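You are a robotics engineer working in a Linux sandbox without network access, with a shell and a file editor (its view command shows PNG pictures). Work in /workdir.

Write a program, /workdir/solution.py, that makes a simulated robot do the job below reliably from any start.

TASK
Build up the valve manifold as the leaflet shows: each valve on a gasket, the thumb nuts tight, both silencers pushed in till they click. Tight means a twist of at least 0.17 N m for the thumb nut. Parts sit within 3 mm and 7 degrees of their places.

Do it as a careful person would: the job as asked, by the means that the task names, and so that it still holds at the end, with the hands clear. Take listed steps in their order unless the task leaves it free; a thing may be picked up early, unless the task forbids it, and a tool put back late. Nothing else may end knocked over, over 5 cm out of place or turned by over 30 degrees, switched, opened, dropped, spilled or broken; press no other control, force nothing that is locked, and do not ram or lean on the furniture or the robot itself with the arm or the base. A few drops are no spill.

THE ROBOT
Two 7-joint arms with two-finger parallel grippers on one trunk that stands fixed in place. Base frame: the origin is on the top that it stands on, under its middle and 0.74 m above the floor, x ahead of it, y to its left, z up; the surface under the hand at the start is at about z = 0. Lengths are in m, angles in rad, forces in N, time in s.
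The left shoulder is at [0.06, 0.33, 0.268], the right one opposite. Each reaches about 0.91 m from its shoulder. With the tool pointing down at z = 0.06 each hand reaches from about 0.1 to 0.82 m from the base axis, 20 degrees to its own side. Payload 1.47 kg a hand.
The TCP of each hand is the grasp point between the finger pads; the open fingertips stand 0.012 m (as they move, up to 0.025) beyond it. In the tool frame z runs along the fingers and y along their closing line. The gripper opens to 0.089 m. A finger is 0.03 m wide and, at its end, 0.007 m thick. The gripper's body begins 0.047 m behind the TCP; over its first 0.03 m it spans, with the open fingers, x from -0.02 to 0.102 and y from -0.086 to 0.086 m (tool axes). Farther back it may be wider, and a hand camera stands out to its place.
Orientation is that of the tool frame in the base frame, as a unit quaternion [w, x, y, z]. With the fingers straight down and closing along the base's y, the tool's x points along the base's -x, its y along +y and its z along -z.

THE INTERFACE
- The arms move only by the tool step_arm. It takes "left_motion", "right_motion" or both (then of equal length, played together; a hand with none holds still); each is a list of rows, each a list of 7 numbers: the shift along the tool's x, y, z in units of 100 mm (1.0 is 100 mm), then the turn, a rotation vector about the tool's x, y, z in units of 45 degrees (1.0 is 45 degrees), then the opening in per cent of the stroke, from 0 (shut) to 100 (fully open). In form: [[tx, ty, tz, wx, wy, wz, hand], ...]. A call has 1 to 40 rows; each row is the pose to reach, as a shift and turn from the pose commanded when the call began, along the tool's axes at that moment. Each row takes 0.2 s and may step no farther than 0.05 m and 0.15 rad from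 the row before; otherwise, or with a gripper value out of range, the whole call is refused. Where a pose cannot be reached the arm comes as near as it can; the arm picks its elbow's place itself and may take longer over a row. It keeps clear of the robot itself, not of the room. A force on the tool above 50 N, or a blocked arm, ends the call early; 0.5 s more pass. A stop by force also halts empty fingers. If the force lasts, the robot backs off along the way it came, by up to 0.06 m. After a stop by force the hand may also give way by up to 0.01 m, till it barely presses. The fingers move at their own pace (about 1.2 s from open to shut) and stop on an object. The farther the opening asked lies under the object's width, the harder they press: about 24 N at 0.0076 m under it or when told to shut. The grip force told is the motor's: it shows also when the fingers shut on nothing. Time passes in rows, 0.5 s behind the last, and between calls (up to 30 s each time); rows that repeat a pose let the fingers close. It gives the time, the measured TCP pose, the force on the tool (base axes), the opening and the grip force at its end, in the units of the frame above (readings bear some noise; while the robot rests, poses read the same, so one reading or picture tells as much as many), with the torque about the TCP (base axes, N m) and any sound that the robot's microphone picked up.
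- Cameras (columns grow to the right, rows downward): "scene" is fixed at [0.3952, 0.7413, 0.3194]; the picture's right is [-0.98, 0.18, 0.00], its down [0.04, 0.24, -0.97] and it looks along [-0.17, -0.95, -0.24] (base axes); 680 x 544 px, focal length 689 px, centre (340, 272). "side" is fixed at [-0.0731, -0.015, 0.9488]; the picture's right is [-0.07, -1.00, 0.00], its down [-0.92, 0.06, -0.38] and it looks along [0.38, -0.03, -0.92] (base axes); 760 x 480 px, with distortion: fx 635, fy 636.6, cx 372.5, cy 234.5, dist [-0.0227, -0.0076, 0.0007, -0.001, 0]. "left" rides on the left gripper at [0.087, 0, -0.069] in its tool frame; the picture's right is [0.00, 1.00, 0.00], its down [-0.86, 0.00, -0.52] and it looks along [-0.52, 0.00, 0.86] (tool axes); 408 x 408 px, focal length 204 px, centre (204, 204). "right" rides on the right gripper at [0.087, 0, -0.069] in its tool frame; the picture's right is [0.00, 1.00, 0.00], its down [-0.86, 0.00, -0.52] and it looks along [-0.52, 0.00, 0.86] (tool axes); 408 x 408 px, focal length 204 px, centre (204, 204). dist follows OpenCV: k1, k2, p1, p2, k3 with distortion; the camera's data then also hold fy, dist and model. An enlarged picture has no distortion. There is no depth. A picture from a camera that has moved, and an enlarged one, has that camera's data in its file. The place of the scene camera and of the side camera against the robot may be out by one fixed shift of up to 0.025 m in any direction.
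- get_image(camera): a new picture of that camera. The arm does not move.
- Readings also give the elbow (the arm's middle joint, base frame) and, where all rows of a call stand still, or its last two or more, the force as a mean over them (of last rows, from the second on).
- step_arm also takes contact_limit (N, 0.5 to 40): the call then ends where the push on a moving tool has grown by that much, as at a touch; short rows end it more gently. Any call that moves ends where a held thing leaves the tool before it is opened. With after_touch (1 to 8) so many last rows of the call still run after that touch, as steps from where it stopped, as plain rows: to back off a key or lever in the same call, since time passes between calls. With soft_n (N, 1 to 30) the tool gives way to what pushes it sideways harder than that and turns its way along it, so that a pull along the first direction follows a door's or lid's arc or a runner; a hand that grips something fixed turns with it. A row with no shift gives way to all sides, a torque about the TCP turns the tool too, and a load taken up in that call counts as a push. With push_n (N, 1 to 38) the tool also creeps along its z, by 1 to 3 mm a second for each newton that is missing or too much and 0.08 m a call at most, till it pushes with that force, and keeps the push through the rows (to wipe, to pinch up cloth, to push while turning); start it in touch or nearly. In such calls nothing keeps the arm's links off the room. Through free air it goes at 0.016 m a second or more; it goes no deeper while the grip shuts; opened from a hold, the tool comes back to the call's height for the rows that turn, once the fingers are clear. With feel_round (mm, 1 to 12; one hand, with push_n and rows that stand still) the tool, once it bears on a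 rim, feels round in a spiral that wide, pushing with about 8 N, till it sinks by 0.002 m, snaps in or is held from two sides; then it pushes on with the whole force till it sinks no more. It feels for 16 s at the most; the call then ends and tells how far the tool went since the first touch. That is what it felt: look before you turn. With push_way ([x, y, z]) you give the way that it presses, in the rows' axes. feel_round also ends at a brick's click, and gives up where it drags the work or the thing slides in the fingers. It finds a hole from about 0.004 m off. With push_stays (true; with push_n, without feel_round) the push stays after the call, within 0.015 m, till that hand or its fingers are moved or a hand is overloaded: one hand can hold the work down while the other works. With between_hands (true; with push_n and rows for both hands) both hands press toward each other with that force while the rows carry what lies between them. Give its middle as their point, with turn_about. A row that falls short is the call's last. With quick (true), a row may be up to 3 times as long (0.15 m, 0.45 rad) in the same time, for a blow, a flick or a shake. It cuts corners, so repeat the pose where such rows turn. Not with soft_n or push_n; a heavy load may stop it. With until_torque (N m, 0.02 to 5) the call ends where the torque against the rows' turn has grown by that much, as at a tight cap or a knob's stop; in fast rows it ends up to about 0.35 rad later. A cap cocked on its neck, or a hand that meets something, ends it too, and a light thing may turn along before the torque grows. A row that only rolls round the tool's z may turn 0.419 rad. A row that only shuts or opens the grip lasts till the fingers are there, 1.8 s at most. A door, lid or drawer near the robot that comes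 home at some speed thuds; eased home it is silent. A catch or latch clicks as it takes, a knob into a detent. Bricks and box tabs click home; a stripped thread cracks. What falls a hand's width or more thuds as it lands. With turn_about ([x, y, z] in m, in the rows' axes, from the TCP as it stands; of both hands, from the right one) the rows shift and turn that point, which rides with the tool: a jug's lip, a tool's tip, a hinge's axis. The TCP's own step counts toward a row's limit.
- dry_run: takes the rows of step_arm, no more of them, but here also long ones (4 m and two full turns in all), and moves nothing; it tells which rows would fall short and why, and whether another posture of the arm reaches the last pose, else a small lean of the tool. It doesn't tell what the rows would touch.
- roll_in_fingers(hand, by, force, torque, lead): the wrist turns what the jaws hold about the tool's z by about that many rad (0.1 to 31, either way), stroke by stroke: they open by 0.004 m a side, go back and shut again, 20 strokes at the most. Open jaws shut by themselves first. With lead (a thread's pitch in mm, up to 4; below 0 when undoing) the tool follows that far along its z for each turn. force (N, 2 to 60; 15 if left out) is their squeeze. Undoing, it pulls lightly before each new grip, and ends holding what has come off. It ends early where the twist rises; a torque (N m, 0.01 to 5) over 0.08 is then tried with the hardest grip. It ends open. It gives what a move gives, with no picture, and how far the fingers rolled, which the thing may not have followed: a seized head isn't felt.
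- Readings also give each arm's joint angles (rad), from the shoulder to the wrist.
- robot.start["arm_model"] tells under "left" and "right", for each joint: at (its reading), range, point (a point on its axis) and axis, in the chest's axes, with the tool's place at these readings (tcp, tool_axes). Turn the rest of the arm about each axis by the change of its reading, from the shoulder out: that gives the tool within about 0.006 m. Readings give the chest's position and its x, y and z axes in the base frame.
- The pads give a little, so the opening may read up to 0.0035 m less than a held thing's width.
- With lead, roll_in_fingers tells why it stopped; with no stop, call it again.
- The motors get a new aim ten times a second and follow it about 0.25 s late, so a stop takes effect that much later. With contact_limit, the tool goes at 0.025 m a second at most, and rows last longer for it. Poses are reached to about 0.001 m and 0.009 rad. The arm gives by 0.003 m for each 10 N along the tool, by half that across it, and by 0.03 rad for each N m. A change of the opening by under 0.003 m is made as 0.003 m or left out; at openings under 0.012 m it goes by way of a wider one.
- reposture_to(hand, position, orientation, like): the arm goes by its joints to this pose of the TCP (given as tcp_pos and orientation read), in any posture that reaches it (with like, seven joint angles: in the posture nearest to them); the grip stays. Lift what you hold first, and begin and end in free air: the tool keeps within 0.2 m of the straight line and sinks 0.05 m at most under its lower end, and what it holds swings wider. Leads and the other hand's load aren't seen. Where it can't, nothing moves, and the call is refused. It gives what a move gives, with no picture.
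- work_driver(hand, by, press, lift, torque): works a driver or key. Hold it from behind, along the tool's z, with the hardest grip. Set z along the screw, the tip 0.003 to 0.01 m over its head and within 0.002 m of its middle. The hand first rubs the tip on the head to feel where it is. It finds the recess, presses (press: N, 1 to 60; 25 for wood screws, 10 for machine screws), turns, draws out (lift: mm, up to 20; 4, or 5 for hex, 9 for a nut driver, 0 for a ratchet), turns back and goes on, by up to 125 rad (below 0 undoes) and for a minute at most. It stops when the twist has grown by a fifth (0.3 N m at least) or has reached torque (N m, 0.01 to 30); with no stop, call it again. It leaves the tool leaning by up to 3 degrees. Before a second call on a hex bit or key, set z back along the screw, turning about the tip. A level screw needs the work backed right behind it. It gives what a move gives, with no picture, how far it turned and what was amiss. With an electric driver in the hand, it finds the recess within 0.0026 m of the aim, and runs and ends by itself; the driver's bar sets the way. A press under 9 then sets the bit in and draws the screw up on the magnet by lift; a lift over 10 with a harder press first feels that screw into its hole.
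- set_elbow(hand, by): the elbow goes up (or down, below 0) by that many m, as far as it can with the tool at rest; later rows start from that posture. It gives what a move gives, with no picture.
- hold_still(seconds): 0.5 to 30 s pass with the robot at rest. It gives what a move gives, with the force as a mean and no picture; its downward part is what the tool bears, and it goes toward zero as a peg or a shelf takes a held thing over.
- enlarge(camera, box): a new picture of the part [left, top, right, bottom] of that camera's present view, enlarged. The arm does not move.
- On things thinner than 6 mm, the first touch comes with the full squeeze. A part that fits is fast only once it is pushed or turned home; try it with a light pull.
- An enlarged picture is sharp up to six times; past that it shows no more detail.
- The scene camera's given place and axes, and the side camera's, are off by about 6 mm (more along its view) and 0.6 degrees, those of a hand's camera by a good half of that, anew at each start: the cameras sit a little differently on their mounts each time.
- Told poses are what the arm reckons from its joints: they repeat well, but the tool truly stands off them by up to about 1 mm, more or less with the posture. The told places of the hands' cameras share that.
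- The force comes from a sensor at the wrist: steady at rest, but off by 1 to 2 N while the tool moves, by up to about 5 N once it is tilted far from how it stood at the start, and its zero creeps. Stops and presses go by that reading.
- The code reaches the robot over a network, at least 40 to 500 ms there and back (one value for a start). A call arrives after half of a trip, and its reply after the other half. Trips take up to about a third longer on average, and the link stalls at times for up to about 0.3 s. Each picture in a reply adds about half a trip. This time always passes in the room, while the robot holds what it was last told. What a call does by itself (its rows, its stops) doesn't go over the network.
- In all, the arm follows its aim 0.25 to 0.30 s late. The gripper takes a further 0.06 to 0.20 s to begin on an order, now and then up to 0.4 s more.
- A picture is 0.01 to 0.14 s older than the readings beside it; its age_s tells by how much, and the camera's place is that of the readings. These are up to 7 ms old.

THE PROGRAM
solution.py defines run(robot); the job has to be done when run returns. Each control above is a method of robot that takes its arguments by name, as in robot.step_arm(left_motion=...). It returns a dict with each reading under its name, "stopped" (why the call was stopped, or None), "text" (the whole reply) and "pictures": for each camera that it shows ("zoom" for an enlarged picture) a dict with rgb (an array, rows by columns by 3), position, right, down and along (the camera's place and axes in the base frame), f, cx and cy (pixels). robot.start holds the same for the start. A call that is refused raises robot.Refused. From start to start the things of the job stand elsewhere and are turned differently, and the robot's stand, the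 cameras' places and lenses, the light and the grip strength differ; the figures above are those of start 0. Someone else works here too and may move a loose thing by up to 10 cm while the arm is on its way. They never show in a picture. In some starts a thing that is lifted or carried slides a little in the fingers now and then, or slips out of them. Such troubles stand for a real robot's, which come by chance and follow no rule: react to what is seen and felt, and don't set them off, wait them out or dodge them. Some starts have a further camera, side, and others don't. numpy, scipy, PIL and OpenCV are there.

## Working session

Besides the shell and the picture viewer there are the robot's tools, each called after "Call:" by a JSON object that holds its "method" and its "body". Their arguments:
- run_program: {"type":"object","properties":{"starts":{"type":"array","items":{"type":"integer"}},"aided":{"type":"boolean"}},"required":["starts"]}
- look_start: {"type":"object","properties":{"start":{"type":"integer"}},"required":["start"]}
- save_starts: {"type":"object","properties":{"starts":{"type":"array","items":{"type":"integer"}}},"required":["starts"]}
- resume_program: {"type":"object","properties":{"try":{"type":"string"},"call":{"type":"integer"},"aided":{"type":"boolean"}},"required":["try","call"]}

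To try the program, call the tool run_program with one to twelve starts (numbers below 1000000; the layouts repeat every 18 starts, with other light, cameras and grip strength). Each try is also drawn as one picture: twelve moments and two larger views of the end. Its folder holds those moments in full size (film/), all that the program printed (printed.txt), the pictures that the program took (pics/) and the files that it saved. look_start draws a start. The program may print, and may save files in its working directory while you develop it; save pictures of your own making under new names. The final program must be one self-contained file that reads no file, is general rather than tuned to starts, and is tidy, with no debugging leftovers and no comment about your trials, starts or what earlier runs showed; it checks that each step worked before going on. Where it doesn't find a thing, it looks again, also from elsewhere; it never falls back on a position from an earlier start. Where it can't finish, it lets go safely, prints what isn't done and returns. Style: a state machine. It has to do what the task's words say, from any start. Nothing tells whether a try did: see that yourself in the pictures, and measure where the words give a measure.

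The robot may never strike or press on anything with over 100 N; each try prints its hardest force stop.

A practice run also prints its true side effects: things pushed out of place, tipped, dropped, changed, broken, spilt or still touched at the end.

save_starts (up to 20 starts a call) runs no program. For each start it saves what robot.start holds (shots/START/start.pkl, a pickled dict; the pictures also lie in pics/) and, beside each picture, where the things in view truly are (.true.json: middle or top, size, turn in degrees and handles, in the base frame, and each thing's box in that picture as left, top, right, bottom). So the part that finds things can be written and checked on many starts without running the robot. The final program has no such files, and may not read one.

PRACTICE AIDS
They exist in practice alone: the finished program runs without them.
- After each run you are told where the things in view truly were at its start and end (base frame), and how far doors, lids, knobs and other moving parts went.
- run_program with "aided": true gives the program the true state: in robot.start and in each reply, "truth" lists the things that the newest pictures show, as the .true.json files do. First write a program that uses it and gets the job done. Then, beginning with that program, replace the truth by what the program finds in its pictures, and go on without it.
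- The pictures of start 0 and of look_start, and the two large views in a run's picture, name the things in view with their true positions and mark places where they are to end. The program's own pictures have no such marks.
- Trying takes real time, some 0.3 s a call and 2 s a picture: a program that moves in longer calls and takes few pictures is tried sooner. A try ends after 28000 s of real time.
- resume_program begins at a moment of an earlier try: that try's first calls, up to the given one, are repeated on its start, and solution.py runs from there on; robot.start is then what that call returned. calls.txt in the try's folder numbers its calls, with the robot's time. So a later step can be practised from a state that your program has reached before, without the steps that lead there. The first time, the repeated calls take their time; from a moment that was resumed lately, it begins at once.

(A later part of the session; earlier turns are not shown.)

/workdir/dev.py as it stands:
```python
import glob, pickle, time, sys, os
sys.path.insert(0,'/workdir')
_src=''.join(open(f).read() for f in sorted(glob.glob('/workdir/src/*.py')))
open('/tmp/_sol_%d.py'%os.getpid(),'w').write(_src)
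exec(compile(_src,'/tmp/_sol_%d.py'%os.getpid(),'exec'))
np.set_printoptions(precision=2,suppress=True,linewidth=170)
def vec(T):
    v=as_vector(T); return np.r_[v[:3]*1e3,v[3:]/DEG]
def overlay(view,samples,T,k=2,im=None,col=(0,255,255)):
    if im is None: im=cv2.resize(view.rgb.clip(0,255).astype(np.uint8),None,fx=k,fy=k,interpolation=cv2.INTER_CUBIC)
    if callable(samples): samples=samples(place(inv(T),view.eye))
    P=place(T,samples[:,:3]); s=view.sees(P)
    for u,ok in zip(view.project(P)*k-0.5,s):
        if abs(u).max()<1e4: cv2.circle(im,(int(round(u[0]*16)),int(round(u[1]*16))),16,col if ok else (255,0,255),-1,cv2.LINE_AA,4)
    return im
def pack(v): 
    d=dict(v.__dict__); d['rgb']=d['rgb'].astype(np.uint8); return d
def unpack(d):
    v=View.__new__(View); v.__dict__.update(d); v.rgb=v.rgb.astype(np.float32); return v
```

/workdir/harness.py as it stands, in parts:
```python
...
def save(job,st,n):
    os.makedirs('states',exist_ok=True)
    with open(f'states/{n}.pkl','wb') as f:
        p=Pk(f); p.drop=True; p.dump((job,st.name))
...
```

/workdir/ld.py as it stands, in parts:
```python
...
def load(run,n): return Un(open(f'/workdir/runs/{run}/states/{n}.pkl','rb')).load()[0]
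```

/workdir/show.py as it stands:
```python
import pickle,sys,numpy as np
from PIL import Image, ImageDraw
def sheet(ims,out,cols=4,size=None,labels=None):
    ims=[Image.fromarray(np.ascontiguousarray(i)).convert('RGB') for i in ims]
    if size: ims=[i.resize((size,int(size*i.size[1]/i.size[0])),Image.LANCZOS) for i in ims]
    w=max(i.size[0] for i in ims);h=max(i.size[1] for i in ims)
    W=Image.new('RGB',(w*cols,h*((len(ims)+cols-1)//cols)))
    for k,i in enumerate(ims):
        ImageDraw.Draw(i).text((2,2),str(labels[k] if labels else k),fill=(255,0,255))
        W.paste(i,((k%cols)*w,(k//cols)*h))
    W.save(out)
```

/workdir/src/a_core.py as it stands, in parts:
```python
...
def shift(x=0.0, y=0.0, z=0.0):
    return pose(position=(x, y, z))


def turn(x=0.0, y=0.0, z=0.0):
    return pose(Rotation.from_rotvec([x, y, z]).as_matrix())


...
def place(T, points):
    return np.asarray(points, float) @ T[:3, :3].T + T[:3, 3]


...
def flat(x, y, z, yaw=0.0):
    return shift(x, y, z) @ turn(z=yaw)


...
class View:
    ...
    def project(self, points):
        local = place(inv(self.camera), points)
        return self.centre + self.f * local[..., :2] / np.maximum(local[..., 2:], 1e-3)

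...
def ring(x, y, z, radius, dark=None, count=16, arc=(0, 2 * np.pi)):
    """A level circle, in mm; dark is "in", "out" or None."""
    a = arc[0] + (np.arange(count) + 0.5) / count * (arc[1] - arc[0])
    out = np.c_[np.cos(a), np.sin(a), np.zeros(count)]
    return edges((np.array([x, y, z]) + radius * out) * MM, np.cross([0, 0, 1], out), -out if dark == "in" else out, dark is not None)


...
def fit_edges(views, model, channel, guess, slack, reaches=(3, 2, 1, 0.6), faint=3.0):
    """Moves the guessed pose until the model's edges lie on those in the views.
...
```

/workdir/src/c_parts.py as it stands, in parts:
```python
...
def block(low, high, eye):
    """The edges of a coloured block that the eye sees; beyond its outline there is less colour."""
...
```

Call:
{"method": "run_program", "body": {"starts": [30,31,32,33,34,35], "aided": true}}

```text
start 30: the program ran to its end; ended at 451 s after 379 calls; force stops 0; side effects: none; picture: runs/026_start30/film.png
truly, at the start (base frame, m): valve gasket middle [0.268, 0.176, 0.019], turned -90.0 degrees; solenoid valve middle [0.367, 0.068, 0.019], turned -90.0 degrees; valve gasket middle [0.268, 0.122, 0.019], turned -90.0 degrees; solenoid valve middle [0.367, 0.176, 0.019], turned -90.0 degrees; valve gasket middle [0.268, 0.068, 0.019], turned -90.0 degrees; solenoid valve middle [0.367, 0.122, 0.019], turned -90.0 degrees; thumb nut middle [0.309, -0.359, 0.013], turned -130.0 degrees; thumb nut middle [0.311, -0.414, 0.013], turned 130.0 degrees; thumb nut middle [0.268, -0.456, 0.013], turned 90.0 degrees; silencer middle [0.35, -0.346, 0.014], turned 177.0 degrees; silencer middle [0.341, -0.456, 0.013], turned 133.0 degrees; leaflet middle [0.54, -0.116, 0.133], turned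 -90.0 degrees; blue t-shirt middle [0.302, -0.669, 0.04], its own corners (two of the hem, then the upper outer ends) [[0.346, -0.728, 0.006], [0.298, -0.692, 0.005], [0.309, -0.57, 0.005], [0.385, -0.708, 0.005]], the middle of its top edge [0.295, -0.644, 0.061], 17% lying open; shirt basket middle [0.3, -0.665, 0.025], turned -90.0 degrees; valve manifold middle [0.303, -0.14, 0.038], turned -90.0 degrees; grey valve tray middle [0.323, 0.122, 0.009], turned -90.0 degrees
truly, at the end (base frame, m): valve gasket middle [0.268, 0.176, 0.019], turned -90.0 degrees; solenoid valve middle [0.334, 0.007, 0.013], turned 6.0 degrees; valve gasket middle [0.294, -0.069, 0.035], turned -91.0 degrees; solenoid valve middle [0.332, -0.067, 0.049], turned -91.0 degrees; valve gasket middle [0.217, 0.005, 0.002], turned -71.0 degrees; solenoid valve middle [0.367, 0.122, 0.019], turned -90.0 degrees; thumb nut middle [0.309, -0.359, 0.013], turned -130.0 degrees; thumb nut middle [0.307, -0.207, 0.041], turned 134.0 degrees; thumb nut middle [0.29, -0.297, 0.008], turned -91.0 degrees; silencer middle [0.35, -0.346, 0.014], turned 180.0 degrees; silencer middle [0.342, -0.456, 0.013], turned 42.0 degrees; valve manifold middle [0.303, -0.14, 0.038], turned -90.0 degrees; leaflet middle [0.54, -0.116, 0.133], turned -90.0 degrees; grey valve tray middle [0.323, 0.122, 0.009], turned -90.0 degrees; yellow parts tray middle [0.303, -0.402, 0.011], turned -90.0 degrees; blue t-shirt middle [0.302, -0.669, 0.04], its own corners (two of the hem, then the upper outer ends) [[0.346, -0.728, 0.006], [0.298, -0.692, 0.005], [0.309, -0.57, 0.005], [0.385, -0.708, 0.005]], the middle of its top edge [0.295, -0.644, 0.061], 17% lying open

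start 31: the program ran to its end; ended at 566 s after 388 calls; force stops 0; side effects: none; picture: runs/026_start31/film.png
truly, at the start (base frame, m): valve gasket middle [0.255, 0.324, 0.019], turned -87.0 degrees; solenoid valve middle [0.36, 0.222, 0.019], turned -87.0 degrees; valve gasket middle [0.258, 0.27, 0.019], turned -87.0 degrees; solenoid valve middle [0.354, 0.33, 0.019], turned -87.0 degrees; valve gasket middle [0.261, 0.217, 0.019], turned -87.0 degrees; solenoid valve middle [0.357, 0.276, 0.019], turned -87.0 degrees; thumb nut middle [0.268, -0.198, 0.013], turned 90.0 degrees; thumb nut middle [0.268, -0.252, 0.013], turned 90.0 degrees; thumb nut middle [0.268, -0.306, 0.013], turned 90.0 degrees; silencer middle [0.324, -0.204, 0.013], turned -17.0 degrees; silencer middle [0.338, -0.282, 0.033], turned 90.0 degrees; leaflet middle [0.547, 0.037, 0.133], turned -87.0 degrees; valve manifold middle [0.303, 0.01, 0.038], turned -90.0 degrees; grey valve tray middle [0.313, 0.273, 0.009], turned -87.0 degrees; yellow parts tray middle [0.303, -0.252, 0.011], turned -90.0 degrees
truly, at the end (base frame, m): valve gasket middle [0.255, 0.324, 0.019], turned -87.0 degrees; solenoid valve middle [0.329, 0.108, 0.047], turned -89.0 degrees; valve gasket middle [0.29, 0.077, 0.035], turned -90.0 degrees; solenoid valve middle [0.339, 0.158, 0.015], turned -88.0 degrees; valve gasket middle [0.273, 0.162, 0.002], turned -89.0 degrees; solenoid valve middle [0.357, 0.276, 0.019], turned -87.0 degrees; thumb nut middle [0.259, -0.184, 0.017], turned 34.0 degrees; thumb nut middle [0.294, -0.019, 0.041], turned 99.0 degrees; thumb nut middle [0.286, -0.204, 0.013], turned 72.0 degrees; silencer middle [0.326, -0.205, 0.013], turned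 -97.0 degrees; silencer middle [0.338, -0.282, 0.033], turned 90.0 degrees; grey valve tray middle [0.313, 0.273, 0.009], turned -87.0 degrees; valve manifold middle [0.303, 0.01, 0.038], turned -90.0 degrees; leaflet middle [0.547, 0.037, 0.133], turned -87.0 degrees; blue t-shirt middle [0.302, -0.519, 0.04], its own corners (two of the hem, then the upper outer ends) [[0.347, -0.578, 0.006], [0.298, -0.542, 0.005], [0.309, -0.42, 0.005], [0.385, -0.558, 0.005]], the middle of its top edge [0.295, -0.494, 0.061], 17% lying open; shirt basket middle [0.3, -0.515, 0.025], turned -90.0 degrees

start 32: the program ran to its end; ended at 516 s after 359 calls; force stops 0; side effects: none; picture: runs/026_start32/film.png
truly, at the start (base frame, m): valve gasket middle [0.256, 0.224, 0.019], turned -90.0 degrees; solenoid valve middle [0.354, 0.115, 0.019], turned -90.0 degrees; valve gasket middle [0.256, 0.17, 0.019], turned -90.0 degrees; solenoid valve middle [0.355, 0.223, 0.019], turned -90.0 degrees; valve gasket middle [0.255, 0.116, 0.019], turned -90.0 degrees; solenoid valve middle [0.355, 0.169, 0.019], turned -90.0 degrees; thumb nut middle [0.274, -0.303, 0.013], turned 99.0 degrees; thumb nut middle [0.282, -0.357, 0.013], turned 99.0 degrees; thumb nut middle [0.29, -0.41, 0.013], turned 99.0 degrees; silencer middle [0.322, -0.306, 0.013], turned -78.0 degrees; silencer middle [0.332, -0.404, 0.013], turned -118.0 degrees; folded blue t-shirt middle [0.553, -0.583, 0.031], turned -89.0 degrees; folded blue t-shirt middle [0.562, -0.578, 0.01], turned -91.0 degrees; yellow parts tray middle [0.317, -0.352, 0.011], turned -81.0 degrees; blue t-shirt middle [0.302, -0.619, 0.04], its own corners (two of the hem, then the upper outer ends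) [[0.347, -0.678, 0.006], [0.299, -0.642, 0.005], [0.309, -0.52, 0.005], [0.385, -0.658, 0.005]], the middle of its top edge [0.295, -0.594, 0.061], 17% lying open; shirt basket middle [0.3, -0.615, 0.025], turned -90.0 degrees
truly, at the end (base frame, m): valve gasket middle [0.256, 0.224, 0.019], turned -90.0 degrees; solenoid valve middle [0.319, -0.017, 0.05], turned -101.0 degrees; valve gasket middle [0.267, 0.117, 0.019], turned -90.0 degrees; solenoid valve middle [0.328, 0.016, 0.049], turned -98.0 degrees; valve gasket middle [0.292, -0.007, 0.035], turned -90.0 degrees; solenoid valve middle [0.355, 0.169, 0.019], turned -90.0 degrees; thumb nut middle [0.287, -0.211, 0.041], turned 109.0 degrees; thumb nut middle [0.286, -0.232, 0.018], turned 100.0 degrees; thumb nut middle [0.29, -0.247, 0.008], turned -89.0 degrees; silencer middle [0.322, -0.306, 0.013], turned 19.0 degrees; silencer middle [0.331, -0.404, 0.013], turned 157.0 degrees; valve manifold middle [0.303, -0.09, 0.038], turned -90.0 degrees; grey valve tray middle [0.311, 0.17, 0.009], turned -90.0 degrees; leaflet middle [0.545, -0.088, 0.133], turned -93.0 degrees; yellow parts tray middle [0.317, -0.352, 0.011], turned -81.0 degrees; blue t-shirt middle [0.302, -0.619, 0.04], its own corners (two of the hem, then the upper outer ends) [[0.347, -0.678, 0.006], [0.299, -0.642, 0.005], [0.309, -0.52, 0.005], [0.385, -0.658, 0.005]], the middle of its top edge [0.295, -0.594, 0.061], 17% lying open

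start 33: the program ran to its end; ended at 478 s after 379 calls; force stops 0; side effects: none; picture: runs/026_start33/film.png
truly, at the start (base frame, m): valve gasket middle [0.258, 0.27, 0.019], turned -90.0 degrees; solenoid valve middle [0.357, 0.163, 0.019], turned -90.0 degrees; valve gasket middle [0.258, 0.216, 0.019], turned -90.0 degrees; solenoid valve middle [0.357, 0.271, 0.019], turned -90.0 degrees; valve gasket middle [0.258, 0.162, 0.019], turned -90.0 degrees; solenoid valve middle [0.357, 0.217, 0.019], turned -90.0 degrees; thumb nut middle [0.268, -0.248, 0.013], turned 90.0 degrees; thumb nut middle [0.268, -0.302, 0.013], turned 90.0 degrees; thumb nut middle [0.258, -0.36, 0.013], turned 35.0 degrees; silencer middle [0.316, -0.273, 0.013], turned 142.0 degrees; silencer middle [0.333, -0.351, 0.013], turned 110.0 degrees; leaflet middle [0.537, -0.034, 0.133], turned -89.0 degrees; valve manifold middle [0.303, -0.04, 0.038], turned -90.0 degrees; grey valve tray middle [0.313, 0.217, 0.009], turned -90.0 degrees; yellow parts tray middle [0.303, -0.302, 0.011], turned -90.0 degrees
truly, at the end (base frame, m): valve gasket middle [0.258, 0.27, 0.019], turned -90.0 degrees; solenoid valve middle [0.329, 0.107, 0.019], turned 84.0 degrees; valve gasket middle [0.272, 0.101, 0.008], turned 87.0 degrees; solenoid valve middle [0.356, 0.189, 0.019], turned 89.0 degrees; valve gasket middle [0.298, 0.027, 0.035], turned -86.0 degrees; solenoid valve middle [0.356, 0.218, 0.019], turned -93.0 degrees; thumb nut middle [0.288, -0.067, 0.041], turned 99.0 degrees; thumb nut middle [0.292, -0.067, 0.061], turned 157.0 degrees; thumb nut middle [0.295, -0.11, 0.041], turned -53.0 degrees; silencer middle [0.315, -0.273, 0.013],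 turned 142.0 degrees; silencer middle [0.333, -0.351, 0.013], turned 110.0 degrees; grey valve tray middle [0.313, 0.217, 0.009], turned -90.0 degrees; valve manifold middle [0.303, -0.04, 0.038], turned -90.0 degrees; blue t-shirt middle [0.302, -0.569, 0.04], its own corners (two of the hem, then the upper outer ends) [[0.347, -0.628, 0.006], [0.298, -0.592, 0.005], [0.309, -0.47, 0.005], [0.385, -0.608, 0.005]], the middle of its top edge [0.295, -0.544, 0.061], 17% lying open; leaflet middle [0.537, -0.034, 0.133], turned -89.0 degrees; shirt basket middle [0.3, -0.565, 0.025], turned -90.0 degrees

start 34: the program ran to its end; ended at 510 s after 384 calls; force stops 0; side effects: none; picture: runs/026_start34/film.png
truly, at the start (base frame, m): valve gasket middle [0.268, 0.326, 0.019], turned -90.0 degrees; solenoid valve middle [0.367, 0.218, 0.019], turned -90.0 degrees; valve gasket middle [0.268, 0.272, 0.019], turned -90.0 degrees; solenoid valve middle [0.367, 0.326, 0.019], turned -90.0 degrees; valve gasket middle [0.268, 0.218, 0.019], turned -90.0 degrees; solenoid valve middle [0.367, 0.272, 0.019], turned -90.0 degrees; thumb nut middle [0.257, -0.211, 0.013], turned 88.0 degrees; thumb nut middle [0.255, -0.265, 0.013], turned 88.0 degrees; thumb nut middle [0.304, -0.303, 0.013], turned -30.0 degrees; silencer middle [0.32, -0.215, 0.013], turned 97.0 degrees; silencer middle [0.33, -0.256, 0.013], turned -59.0 degrees; grey valve tray middle [0.323, 0.272, 0.009], turned -90.0 degrees; leaflet middle [0.538, 0.01, 0.133], turned -90.0 degrees; valve manifold middle [0.303, 0.01, 0.038], turned -90.0 degrees; yellow parts tray middle [0.29, -0.267, 0.011], turned -92.0 degrees; orange t-shirt middle [0.301, 0.541, 0.04], its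 own corners (two of the hem, then the upper outer ends) [[0.346, 0.482, 0.006], [0.298, 0.518, 0.005], [0.308, 0.64, 0.005], [0.385, 0.502, 0.005]], the middle of its top edge [0.295, 0.566, 0.061], 17% lying open
truly, at the end (base frame, m): valve gasket middle [0.268, 0.326, 0.019], turned -90.0 degrees; solenoid valve middle [0.331, 0.107, 0.047], turned -91.0 degrees; valve gasket middle [0.297, 0.042, 0.035], turned 91.0 degrees; solenoid valve middle [0.343, 0.158, 0.013], turned 170.0 degrees; valve gasket middle [0.286, 0.201, 0.013], turned -91.0 degrees; solenoid valve middle [0.367, 0.272, 0.019], turned -90.0 degrees; thumb nut middle [0.242, -0.16, 0.008], turned -156.0 degrees; thumb nut middle [0.3, -0.059, 0.041], turned 20.0 degrees; thumb nut middle [0.304, -0.303, 0.013], turned -30.0 degrees; silencer middle [0.32, -0.215, 0.013], turned 97.0 degrees; silencer middle [0.33, -0.257, 0.013], turned -59.0 degrees; grey valve tray middle [0.323, 0.272, 0.009], turned -90.0 degrees; valve manifold middle [0.303, 0.01, 0.038], turned -90.0 degrees; blue t-shirt middle [0.302, -0.519, 0.04], its own corners (two of the hem, then the upper outer ends) [[0.347, -0.578, 0.006], [0.298, -0.542, 0.005], [0.309, -0.42, 0.005], [0.385, -0.558, 0.005]], the middle of its top edge [0.295, -0.494, 0.061], 17% lying open; shirt basket middle [0.3, -0.515, 0.025], turned -90.0 degrees; leaflet middle [0.538, 0.01, 0.133], turned -90.0 degrees

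start 35: the program ran to its end; ended at 480 s after 389 calls; force stops 0; side effects: none; picture: runs/026_start35/film.png
truly, at the start (base frame, m): valve gasket middle [0.264, 0.176, 0.019], turned -92.0 degrees; solenoid valve middle [0.36, 0.065, 0.019], turned -92.0 degrees; valve gasket middle [0.262, 0.122, 0.019], turned -92.0 degrees; solenoid valve middle [0.363, 0.173, 0.019], turned -92.0 degrees; valve gasket middle [0.261, 0.068, 0.019], turned -92.0 degrees; solenoid valve middle [0.361, 0.119, 0.019], turned -92.0 degrees; thumb nut middle [0.257, -0.349, 0.013], turned 89.0 degrees; thumb nut middle [0.256, -0.403, 0.013], turned 89.0 degrees; thumb nut middle [0.255, -0.457, 0.013], turned 89.0 degrees; silencer middle [0.293, -0.346, 0.013], turned 138.0 degrees; silencer middle [0.304, -0.44, 0.013], turned 63.0 degrees; leaflet middle [0.538, -0.14, 0.133], turned -90.0 degrees; blue t-shirt middle [0.302, -0.669, 0.04], its own corners (two of the hem, then the upper outer ends) [[0.346, -0.728, 0.006], [0.298, -0.692, 0.005], [0.309, -0.57, 0.005], [0.385, -0.708, 0.005]], the middle of its top edge [0.295, -0.644, 0.061], 17% lying open; shirt basket middle [0.3, -0.665, 0.025], turned -90.0 degrees; valve manifold middle [0.303, -0.14, 0.038], turned -90.0 degrees; grey valve tray middle [0.317, 0.121, 0.009], turned -92.0 degrees
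truly, at the end (base frame, m): valve gasket middle [0.264, 0.176, 0.019], turned -92.0 degrees; solenoid valve middle [0.313, 0.008, 0.019], turned -89.0 degrees; valve gasket middle [0.261, 0.088, 0.007], turned -88.0 degrees; solenoid valve middle [0.35, 0.064, 0.019], turned 77.0 degrees; valve gasket middle [0.271, 0.022, 0.009], turned 92.0 degrees; solenoid valve middle [0.361, 0.119, 0.019], turned -92.0 degrees; thumb nut middle [0.281, -0.258, 0.041], turned 103.0 degrees; thumb nut middle [0.284, -0.298, 0.008], turned 61.0 degrees; thumb nut middle [0.282, -0.232, 0.041], turned 91.0 degrees; silencer middle [0.293, -0.346, 0.013], turned -136.0 degrees; silencer middle [0.304, -0.441, 0.013], turned -34.0 degrees; grey valve tray middle [0.317, 0.121, 0.009], turned -92.0 degrees; valve manifold middle [0.303, -0.14, 0.038], turned -90.0 degrees; yellow parts tray middle [0.291, -0.405, 0.011], turned -91.0 degrees; leaflet middle [0.538, -0.14, 0.133], turned -90.0 degrees; blue t-shirt middle [0.302, -0.669, 0.04], its own corners (two of the hem, then the upper outer ends) [[0.346, -0.728, 0.006], [0.298, -0.692, 0.005], [0.309, -0.57, 0.005], [0.385, -0.708, 0.005]], the middle of its top edge [0.295, -0.644, 0.061], 17% lying open
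```

```bash
cd /workdir && for s in 30 31 32 33 34 35; do echo "== $s"; grep -E "^(REST|TROUBLE|Traceback|PRINT)" runs/026_start$s/o.txt | cut -c1-110 | sed 's/REST //; s/solenoid //; s/valve gasket/gasket/; s/thumb //' | paste -sd';' ; done
```

```text
== 30
nut [0.309, -0.359, 0.013] -130.0 0;nut [0.307, -0.207, 0.041] 134.0 0;nut [0.29, -0.297, 0.008] -91.0 180;gasket [0.268, 0.176, 0.019] -90.0 0;valve [0.334, 0.007, 0.013] 6.0 90;gasket [0.294, -0.069, 0.035] -91.0 0;valve [0.332, -0.067, 0.049] -91.0 13;gasket [0.217, 0.005, 0.002] -71.0 0;valve [0.367, 0.122, 0.019] -90.0 0
== 31
TROUBLE the right hand was stopped: stopped in row 4 (right hand): the held thing left the tool; the commanded;nut [0.259, -0.184, 0.017] 34.0 90;nut [0.294, -0.019, 0.041] 99.0 0;nut [0.286, -0.204, 0.013] 72.0 0;gasket [0.255, 0.324, 0.019] -87.0 0;valve [0.329, 0.108, 0.047] -89.0 0;gasket [0.29, 0.077, 0.035] -90.0 0;valve [0.339, 0.158, 0.015] -88.0 3;gasket [0.273, 0.162, 0.002] -89.0 0;valve [0.357, 0.276, 0.019] -87.0 0
== 32
nut [0.287, -0.211, 0.041] 109.0 0;nut [0.286, -0.232, 0.018] 100.0 45;nut [0.29, -0.247, 0.008] -89.0 180;gasket [0.256, 0.224, 0.019] -90.0 0;valve [0.319, -0.017, 0.05] -101.0 0;gasket [0.267, 0.117, 0.019] -90.0 0;valve [0.328, 0.016, 0.049] -98.0 8;gasket [0.292, -0.007, 0.035] -90.0 0;valve [0.355, 0.169, 0.019] -90.0 0
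== 33
nut [0.288, -0.067, 0.041] 99.0 0;nut [0.292, -0.067, 0.061] 157.0 90;nut [0.295, -0.11, 0.041] -53.0 180;gasket [0.258, 0.27, 0.019] -90.0 0;valve [0.329, 0.107, 0.019] 84.0 123;gasket [0.272, 0.101, 0.008] 87.0 147;valve [0.356, 0.189, 0.019] 89.0 180;gasket [0.298, 0.027, 0.035] -86.0 0;valve [0.356, 0.218, 0.019] -93.0 0
== 34
nut [0.242, -0.16, 0.008] -156.0 0;nut [0.3, -0.059, 0.041] 20.0 0;nut [0.304, -0.303, 0.013] -30.0 0;gasket [0.268, 0.326, 0.019] -90.0 0;valve [0.331, 0.107, 0.047] -91.0 0;gasket [0.297, 0.042, 0.035] 91.0 180;valve [0.343, 0.158, 0.013] 170.0 90;gasket [0.286, 0.201, 0.013] -91.0 29;valve [0.367, 0.272, 0.019] -90.0 0
== 35
nut [0.281, -0.258, 0.041] 103.0 0;nut [0.284, -0.298, 0.008] 61.0 0;nut [0.282, -0.232, 0.041] 91.0 0;gasket [0.264, 0.176, 0.019] -92.0 0;valve [0.313, 0.008, 0.019] -89.0 32;gasket [0.261, 0.088, 0.007] -88.0 0;valve [0.35, 0.064, 0.019] 77.0 180;gasket [0.271, 0.022, 0.009] 92.0 147;valve [0.361, 0.119, 0.019] -92.0 0
```

```bash
cd /workdir && for d in runs/*/; do if [ -f $d/o.txt ]; then n=$(grep -c "^CARRY" $d/o.txt); m=$(grep -c "PRINT.*left the tool\|PRINT.*no longer\|PRINT.*sit in\|TROUBLE" $d/o.txt); [ $n -gt 2 -o $m -gt 0 ] && echo -n "$(basename $d):$n/$m  "; fi; done; echo; grep -H "PRINT.*left the tool\|PRINT.*no longer\|PRINT.*sit in" runs/*/o.txt | cut -c1-150; grep -B6 -A1 TROUBLE runs/026_start31/o.txt | cut -c1-200
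cat > v_drop.py <<'E'
from dev import *
from PIL import Image
ims=[]
for s in range(30,36):
    D=pickle.load(open(f'runs/026_start{s}/drops.pkl','rb'))
    for i,e in enumerate(D):
        if e['tag']=='near' and e['thing']['tilt'] and (e['hand']=='left')==(sys.argv[1]=='left'):
            im=cv2.resize(e['view']['rgb'],(260,260),interpolation=cv2.INTER_AREA).copy()
            cv2.putText(im,f"{s}:{i} {e['thing']['tilt']}",(3,14),0,0.5,(255,255,0),1); ims.append(im)
n=6; ims+=[np.zeros_like(ims[0])]*(-len(ims)%n)
Image.fromarray(np.vstack([np.hstack(ims[i:i+n]) for i in range(0,len(ims),n)])).save(f'v/drop_{sys.argv[1]}.png')
E
python v_drop.py left; python v_drop.py right
```

```text
019_start0:7/0  019_start20:7/0  019_start21:7/0  021_start0:11/0  021_start20:9/0  021_start21:12/1  021_start27:12/2  023_start19:0/5  023_start29:0/2  024_start19:0/7  025_start20:11/0  025_start21:9/0  025_start26:10/0  025_start27:11/0  025_start28:10/1  025_start29:11/0  026_start31:0/1  
runs/021_start21/o.txt:PRINT LOWER: the thumb nut doesn't sit in the fingers as it should
runs/021_start27/o.txt:PRINT PICK: the left hand was stopped: stopped in row 4 (left hand): the held thing left the tool; the commanded pose is now th
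runs/021_start27/o.txt:PRINT CARRY: the right hand was stopped: stopped in row 5 (right hand): the held thing left the tool; the commanded pose is now
runs/025_start28/o.txt:PRINT CARRY: the right hand was stopped: stopped (right hand): the held thing left the tool; the commanded pose is now the meas
   truth ('thumb nut', [0.268, -0.198, 0.013], 90.0, 0)
   fit ['confirm'] v34 share 0.86 moved [ 1.26  0.53  2.82 -0.1   0.26  0.  ] at [ 267.6  -197.29    6.99]
   loose [('thu', [267.0, -251.0, 6.0]), ('thu', [267.0, -306.0, 4.0]), ('thu', [268.0, -197.0, 7.0]), ('sil', [348.0, -209.0, 14.0]), ('sil', [337.0, -281.0, 8.0])]
PICK #239 337s thumb nut on station 1
   #246 350s {'contact_limit': 5} 18 | None | [ 271.9 -194.5   39.8] F [0.5, 0.1, 0.1] T [-0.01, 0.07, 0.01] w 0.0324 0.0 q7 0.021
   #248 354s {} 4 | row 4: the held thing left the tool | [ 271.6 -194.6   69.7] F [0.7, 0.1, 0.1] T [0.0, 0.1, 0.0] w 0.0 11.1 q7 0.021
TROUBLE the right hand was stopped: stopped in row 4 (right hand): the held thing left the tool; the commanded pose is now the measured one
NEXT_STEP #250 356s thumb nut on station 2
```

View /workdir/v/drop_left.png

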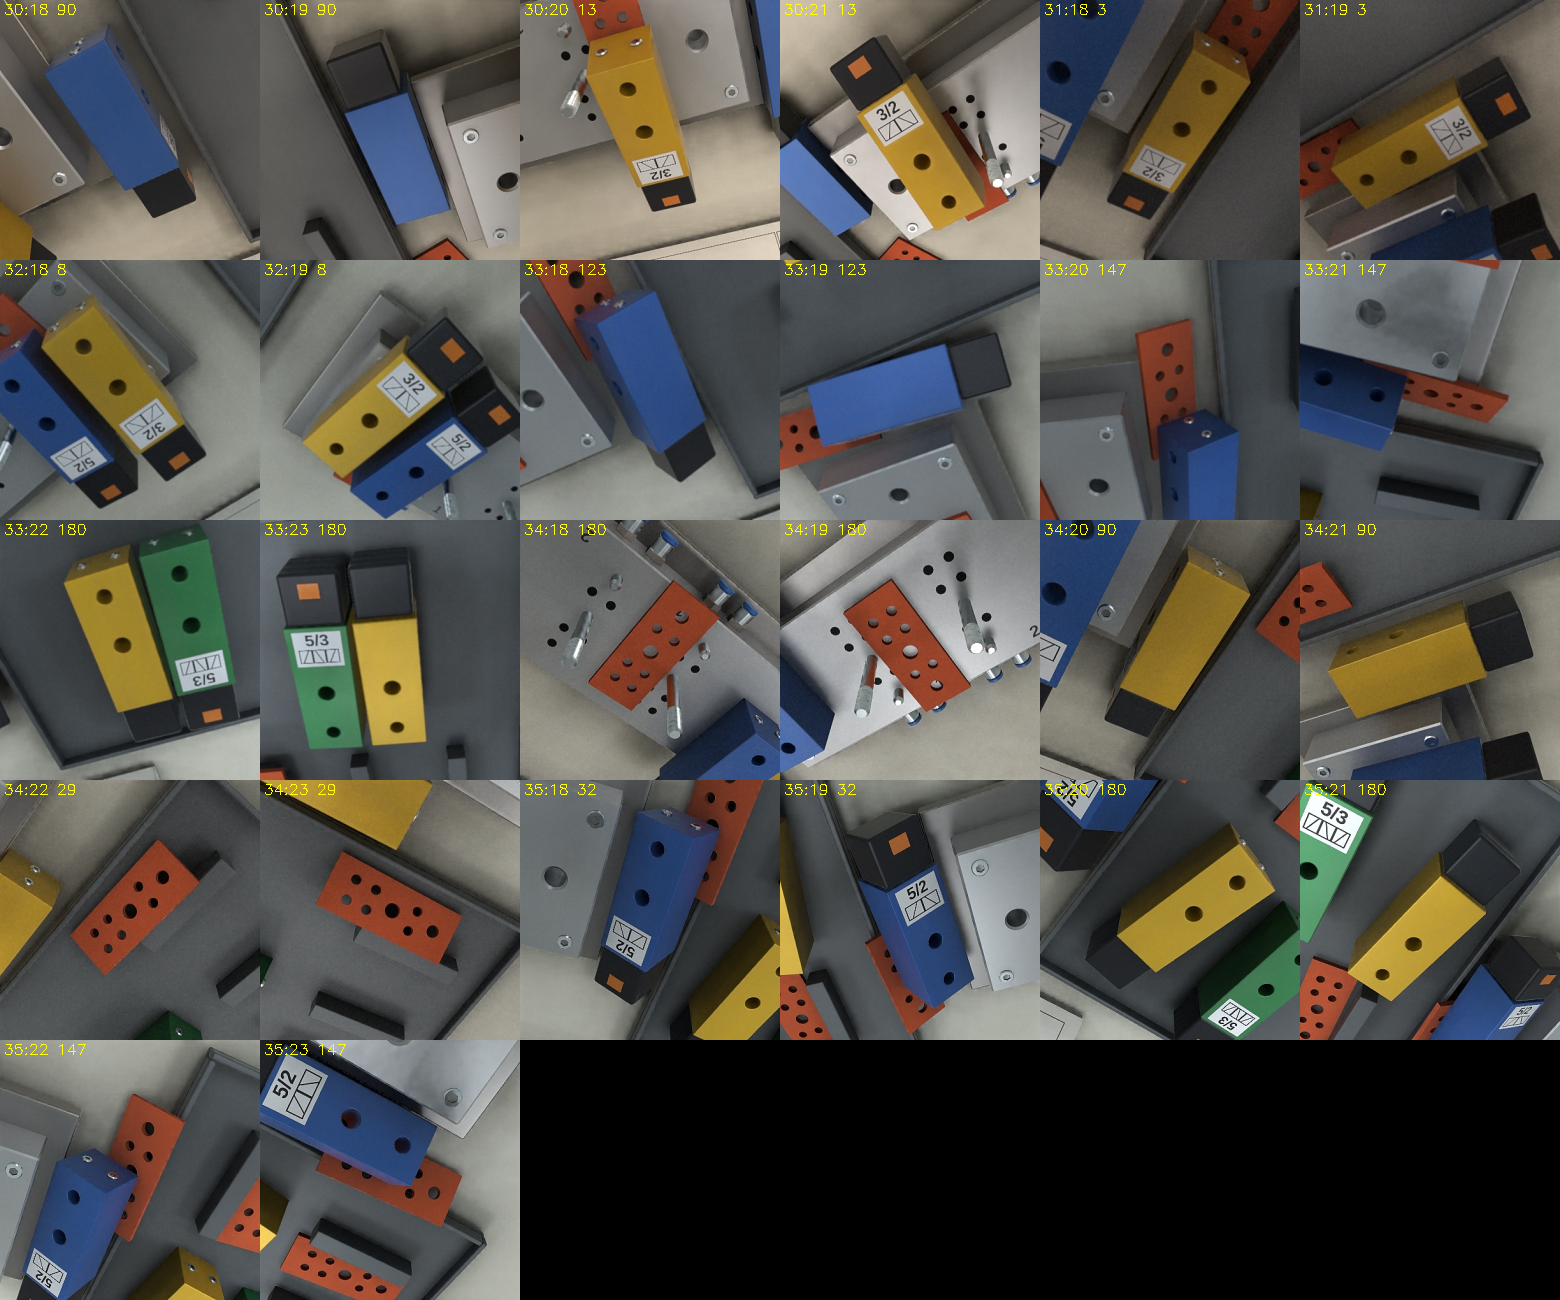

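View /workdir/v/drop_right.png

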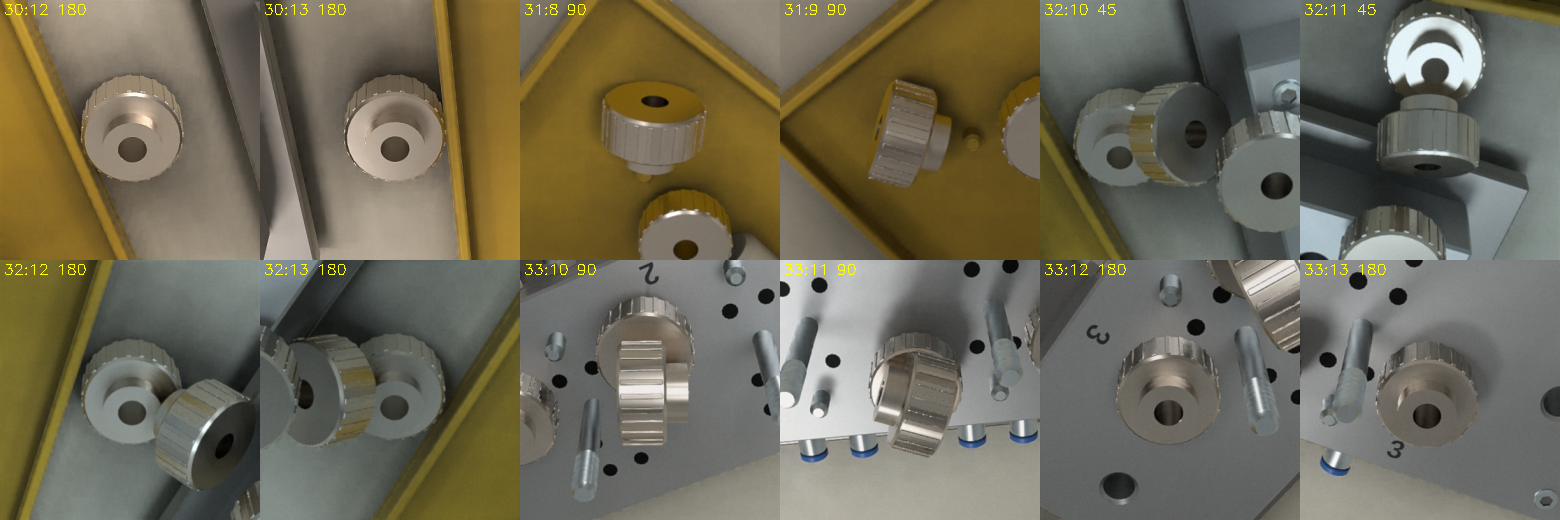

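```bash
cd /workdir && cat ds.py t_survey2.py; ls runs | tr '\n' ' '; ls runs/*/log.pkl | wc -l; python - <<'E'
import pickle
D=pickle.load(open('/workdir/runs/026_start33/drops.pkl','rb'))
print([e['tag'][0] for e in D]); print(D[10]['thing']); print(D[22]['thing'])
E
```

```text
from dev import *
from show import sheet
DS={}
for d in sorted(glob.glob('/workdir/runs/01[56]_start*')):
    s=int(d.split('start')[1]); L=pickle.load(open(d+'/log.pkl','rb'))
    for e in L: e['v']=unpack(e['view'])
    DS[s]=dict(log=L,truth=pickle.load(open(d+'/truth.pkl','rb')))
def views(s,tag): return [e['v'] for e in DS[s]['log'] if e['tag']==tag]
def tr(s,name): return [t for t in DS[s]['truth'] if name in t['name']]
CORR=pickle.load(open('/workdir/corr.pkl','rb'))
for s in DS:
    if CORR.get(s) is not None:
        for e in DS[s]['log']:
            if e['hand']=='right': e['v'].camera=e['v'].told@CORR[s]
def planimg(v,T,z,half,res=0.2):
    g=np.arange(-half,half,res)+res/2; X,Y=np.meshgrid(g,g)
    P=place(T,np.stack([X,Y,np.full_like(X,z)],-1)*1e-3)
    return v.at(v.project(P)).clip(0,255).astype(np.uint8)
def gridlines(im,half,res,step):
    im=im.copy()
    for k in np.arange(-half//step*step,half,step):
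        p=int((k+half)/res); 
        if 0<=p<im.shape[0]: im[p,::3]=(0,255,255) if k else (255,0,0); im[::3,p]=(0,255,255) if k else (255,0,0)
    return im
from ds import *
for s in DS:
    m=tr(s,'manifold')[0]['centre']; M=flat(m[0],m[1],MANIFOLD_TOP)
    print(s,valve_order(views(s,'leaflet')[0],M))
    for tag in('yellow','grey'):
        v=views(s,tag)[0]; c=v.on_level([204,204],0.01); t=time.time(); lk=looks_of(v,0.01)
        parts=survey(v,lk,c,0.14,lambda xy:np.zeros(len(xy))); t=time.time()-t
        T=find_tray(v,lk)
        print('  ',tag,round(t,1),len(parts),[p.kind.name[:3] for p in parts],None if T is None else (vec(T),[(x['centre'],x.get('turn_deg',x.get('yaw_deg'))) for x in tr(s,'yellow parts')]))
print(tr(s,'yellow parts'))
002_start0 003_start0 004_start0 005_start0 006_start0 007_start0 008_start0 009_start0 010_start0 011_start0 012_start0 013_start0 014_start19 014_start20 015_start19 015_start20 015_start21 015_start22 016_start23 016_start24 016_start25 016_start26 016_start27 016_start28 016_start29 017_start21 018_start0 018_start20 018_start21 019_start0 019_start20 019_start21 020_start19 021_start0 021_start20 021_start21 021_start27 022_start19 023_start19 023_start29 024_start19 025_start20 025_start21 025_start26 025_start27 025_start28 025_start29 026_start30 026_start31 026_start32 026_start33 026_start34 026_start35 37
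['o', 'o', 'o', 'o', 'f', 'f', 'f', 'f', 'n', 'n', 'n', 'n', 'n', 'n', 'f', 'f', 'f', 'f', 'n', 'n', 'n', 'n', 'n', 'n']
{'name': 'thumb nut', 'centre': [0.292, -0.067, 0.061], 'size': [0.024, 0.024, 0.016], 'yaw': 157.0, 'tilt': 90, 'foot_top_z': [0.045, 0.078]}
{'name': 'solenoid valve', 'centre': [0.356, 0.189, 0.019], 'size': [0.026, 0.086, 0.028], 'yaw': 89.0, 'tilt': 180, 'foot_top_z': [0.005, 0.033]}
```

```bash
cd /workdir && cp -r src src_v2 && cat > t_shape.py <<'E'
from dev import *
from PIL import Image
# measure the nut's and the solenoid's dimensions from pairs of near views
def near(s,idx):
    D=pickle.load(open(f'runs/026_start{s}/drops.pkl','rb')); return [unpack(D[i]['view']) for i in idx],D[idx[0]]['thing']
def plan(v,T,half,res=0.1):
    g=np.arange(-half,half,res)+res/2; X,Y=np.meshgrid(g,g)
    im=v.at(v.project(place(T,np.stack([X,Y,0*X],-1)*1e-3))).clip(0,255).astype(np.uint8).copy()
    for k in range(-half,half+1,2):
        p=int((k+half)/res)
        if 0<=p<len(im): im[p,::(8 if k%10 else 2)]=(0,255,255); im[::(8 if k%10 else 2),p]=(0,255,255)
    return im
ims=[]
vs,t=near(33,(12,13)); c=np.array(t['centre'])
for v in vs[:1]:
    T,sh=fit_edges(vs,lambda e:ring(0,0,0,3.3,None,32),GREY,shift(*c)@shift(z=0.008),(3,3,3,0,0,0)); print(vec(T),sh)
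    for r in (6,6.5,7,7.5):
        print(r,fit_edges(vs,lambda e:ring(0,0,0,r,None,32),GREY,T,(0.1,0.1,0.1,0,0,0),reaches=(0.6,))[1])
    for z in (-5,-6,-6.5,-7,-8):
        T2,sh=fit_edges(vs,lambda e:ring(0,0,0,11.7,None,48),GREY,T@shift(z=z*MM),(0.1,0.1,2,0,0,0),reaches=(1,0.6)); print(z,vec(inv(T)@T2),sh)
    ims+=[plan(v,T,20),plan(v,T@shift(z=-0.0065),20)]
vs,t=near(33,(22,23))
T,sh=fit_edges(vs,valve_edges,CHROMA['green'],flat(0.345,0.2185,0.005,-3*DEG),(3,3,1,1,1,5)); print(vec(T),sh)
ims+=[plan(vs[1],T@shift(0.044,0,0.027),20),plan(vs[0],T@shift(0.044,0,0.027),20)]
vs,t=near(34,(20,21)); print(t)
best=max((fit_edges(vs,lambda e:block((-32,-13,0),(32,13,28),e),CHROMA['yellow'],shift(*t['centre'])@turn(z=y*DEG)@turn(x=r*DEG)@shift(-0.011,0,-0.014),(3,3,1,3,3,5)) for y in (-10,0,10) for r in (90,)),key=lambda f:f[1]); T=best[0]; print(vec(T),best[1])
ims+=[plan(v,T@shift(0.044,0.012,0.014)@turn(x=-np.pi/2),20) for v in vs]
Image.fromarray(np.vstack([np.hstack(ims[:3]),np.hstack(ims[3:])])).save('v/shape.png')
E
python t_shape.py
```

```text
[ 294.22 -110.18   51.73   -0.      0.     -0.  ] 1.0
6 0.0
6.5 0.015625
7 0.453125
7.5 0.21875
-5 [-0.02 -0.02 -5.49 -0.    0.    0.  ] 0.71875
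-6 [-0.03 -0.02 -5.51 -0.    0.    0.  ] 0.71875
-6.5 [ 0.02  0.01 -6.21 -0.    0.    0.  ] 0.6875
-7 [ 0.02 -0.   -6.31 -0.    0.   -0.  ] 0.6979166666666666
-8 [-0.    0.   -6.49 -0.    0.    0.  ] 0.5729166666666666
[345.51 218.52   5.46  -0.45  -0.28  -3.16] 0.9964664310954063
{'name': 'solenoid valve', 'centre': [0.343, 0.158, 0.013], 'size': [0.026, 0.086, 0.028], 'yaw': 170.0, 'tilt': 90, 'foot_top_z': [0.0, 0.026]}
[331.97 170.63  12.87  89.22   0.93   0.82] 0.9798994974874372
```

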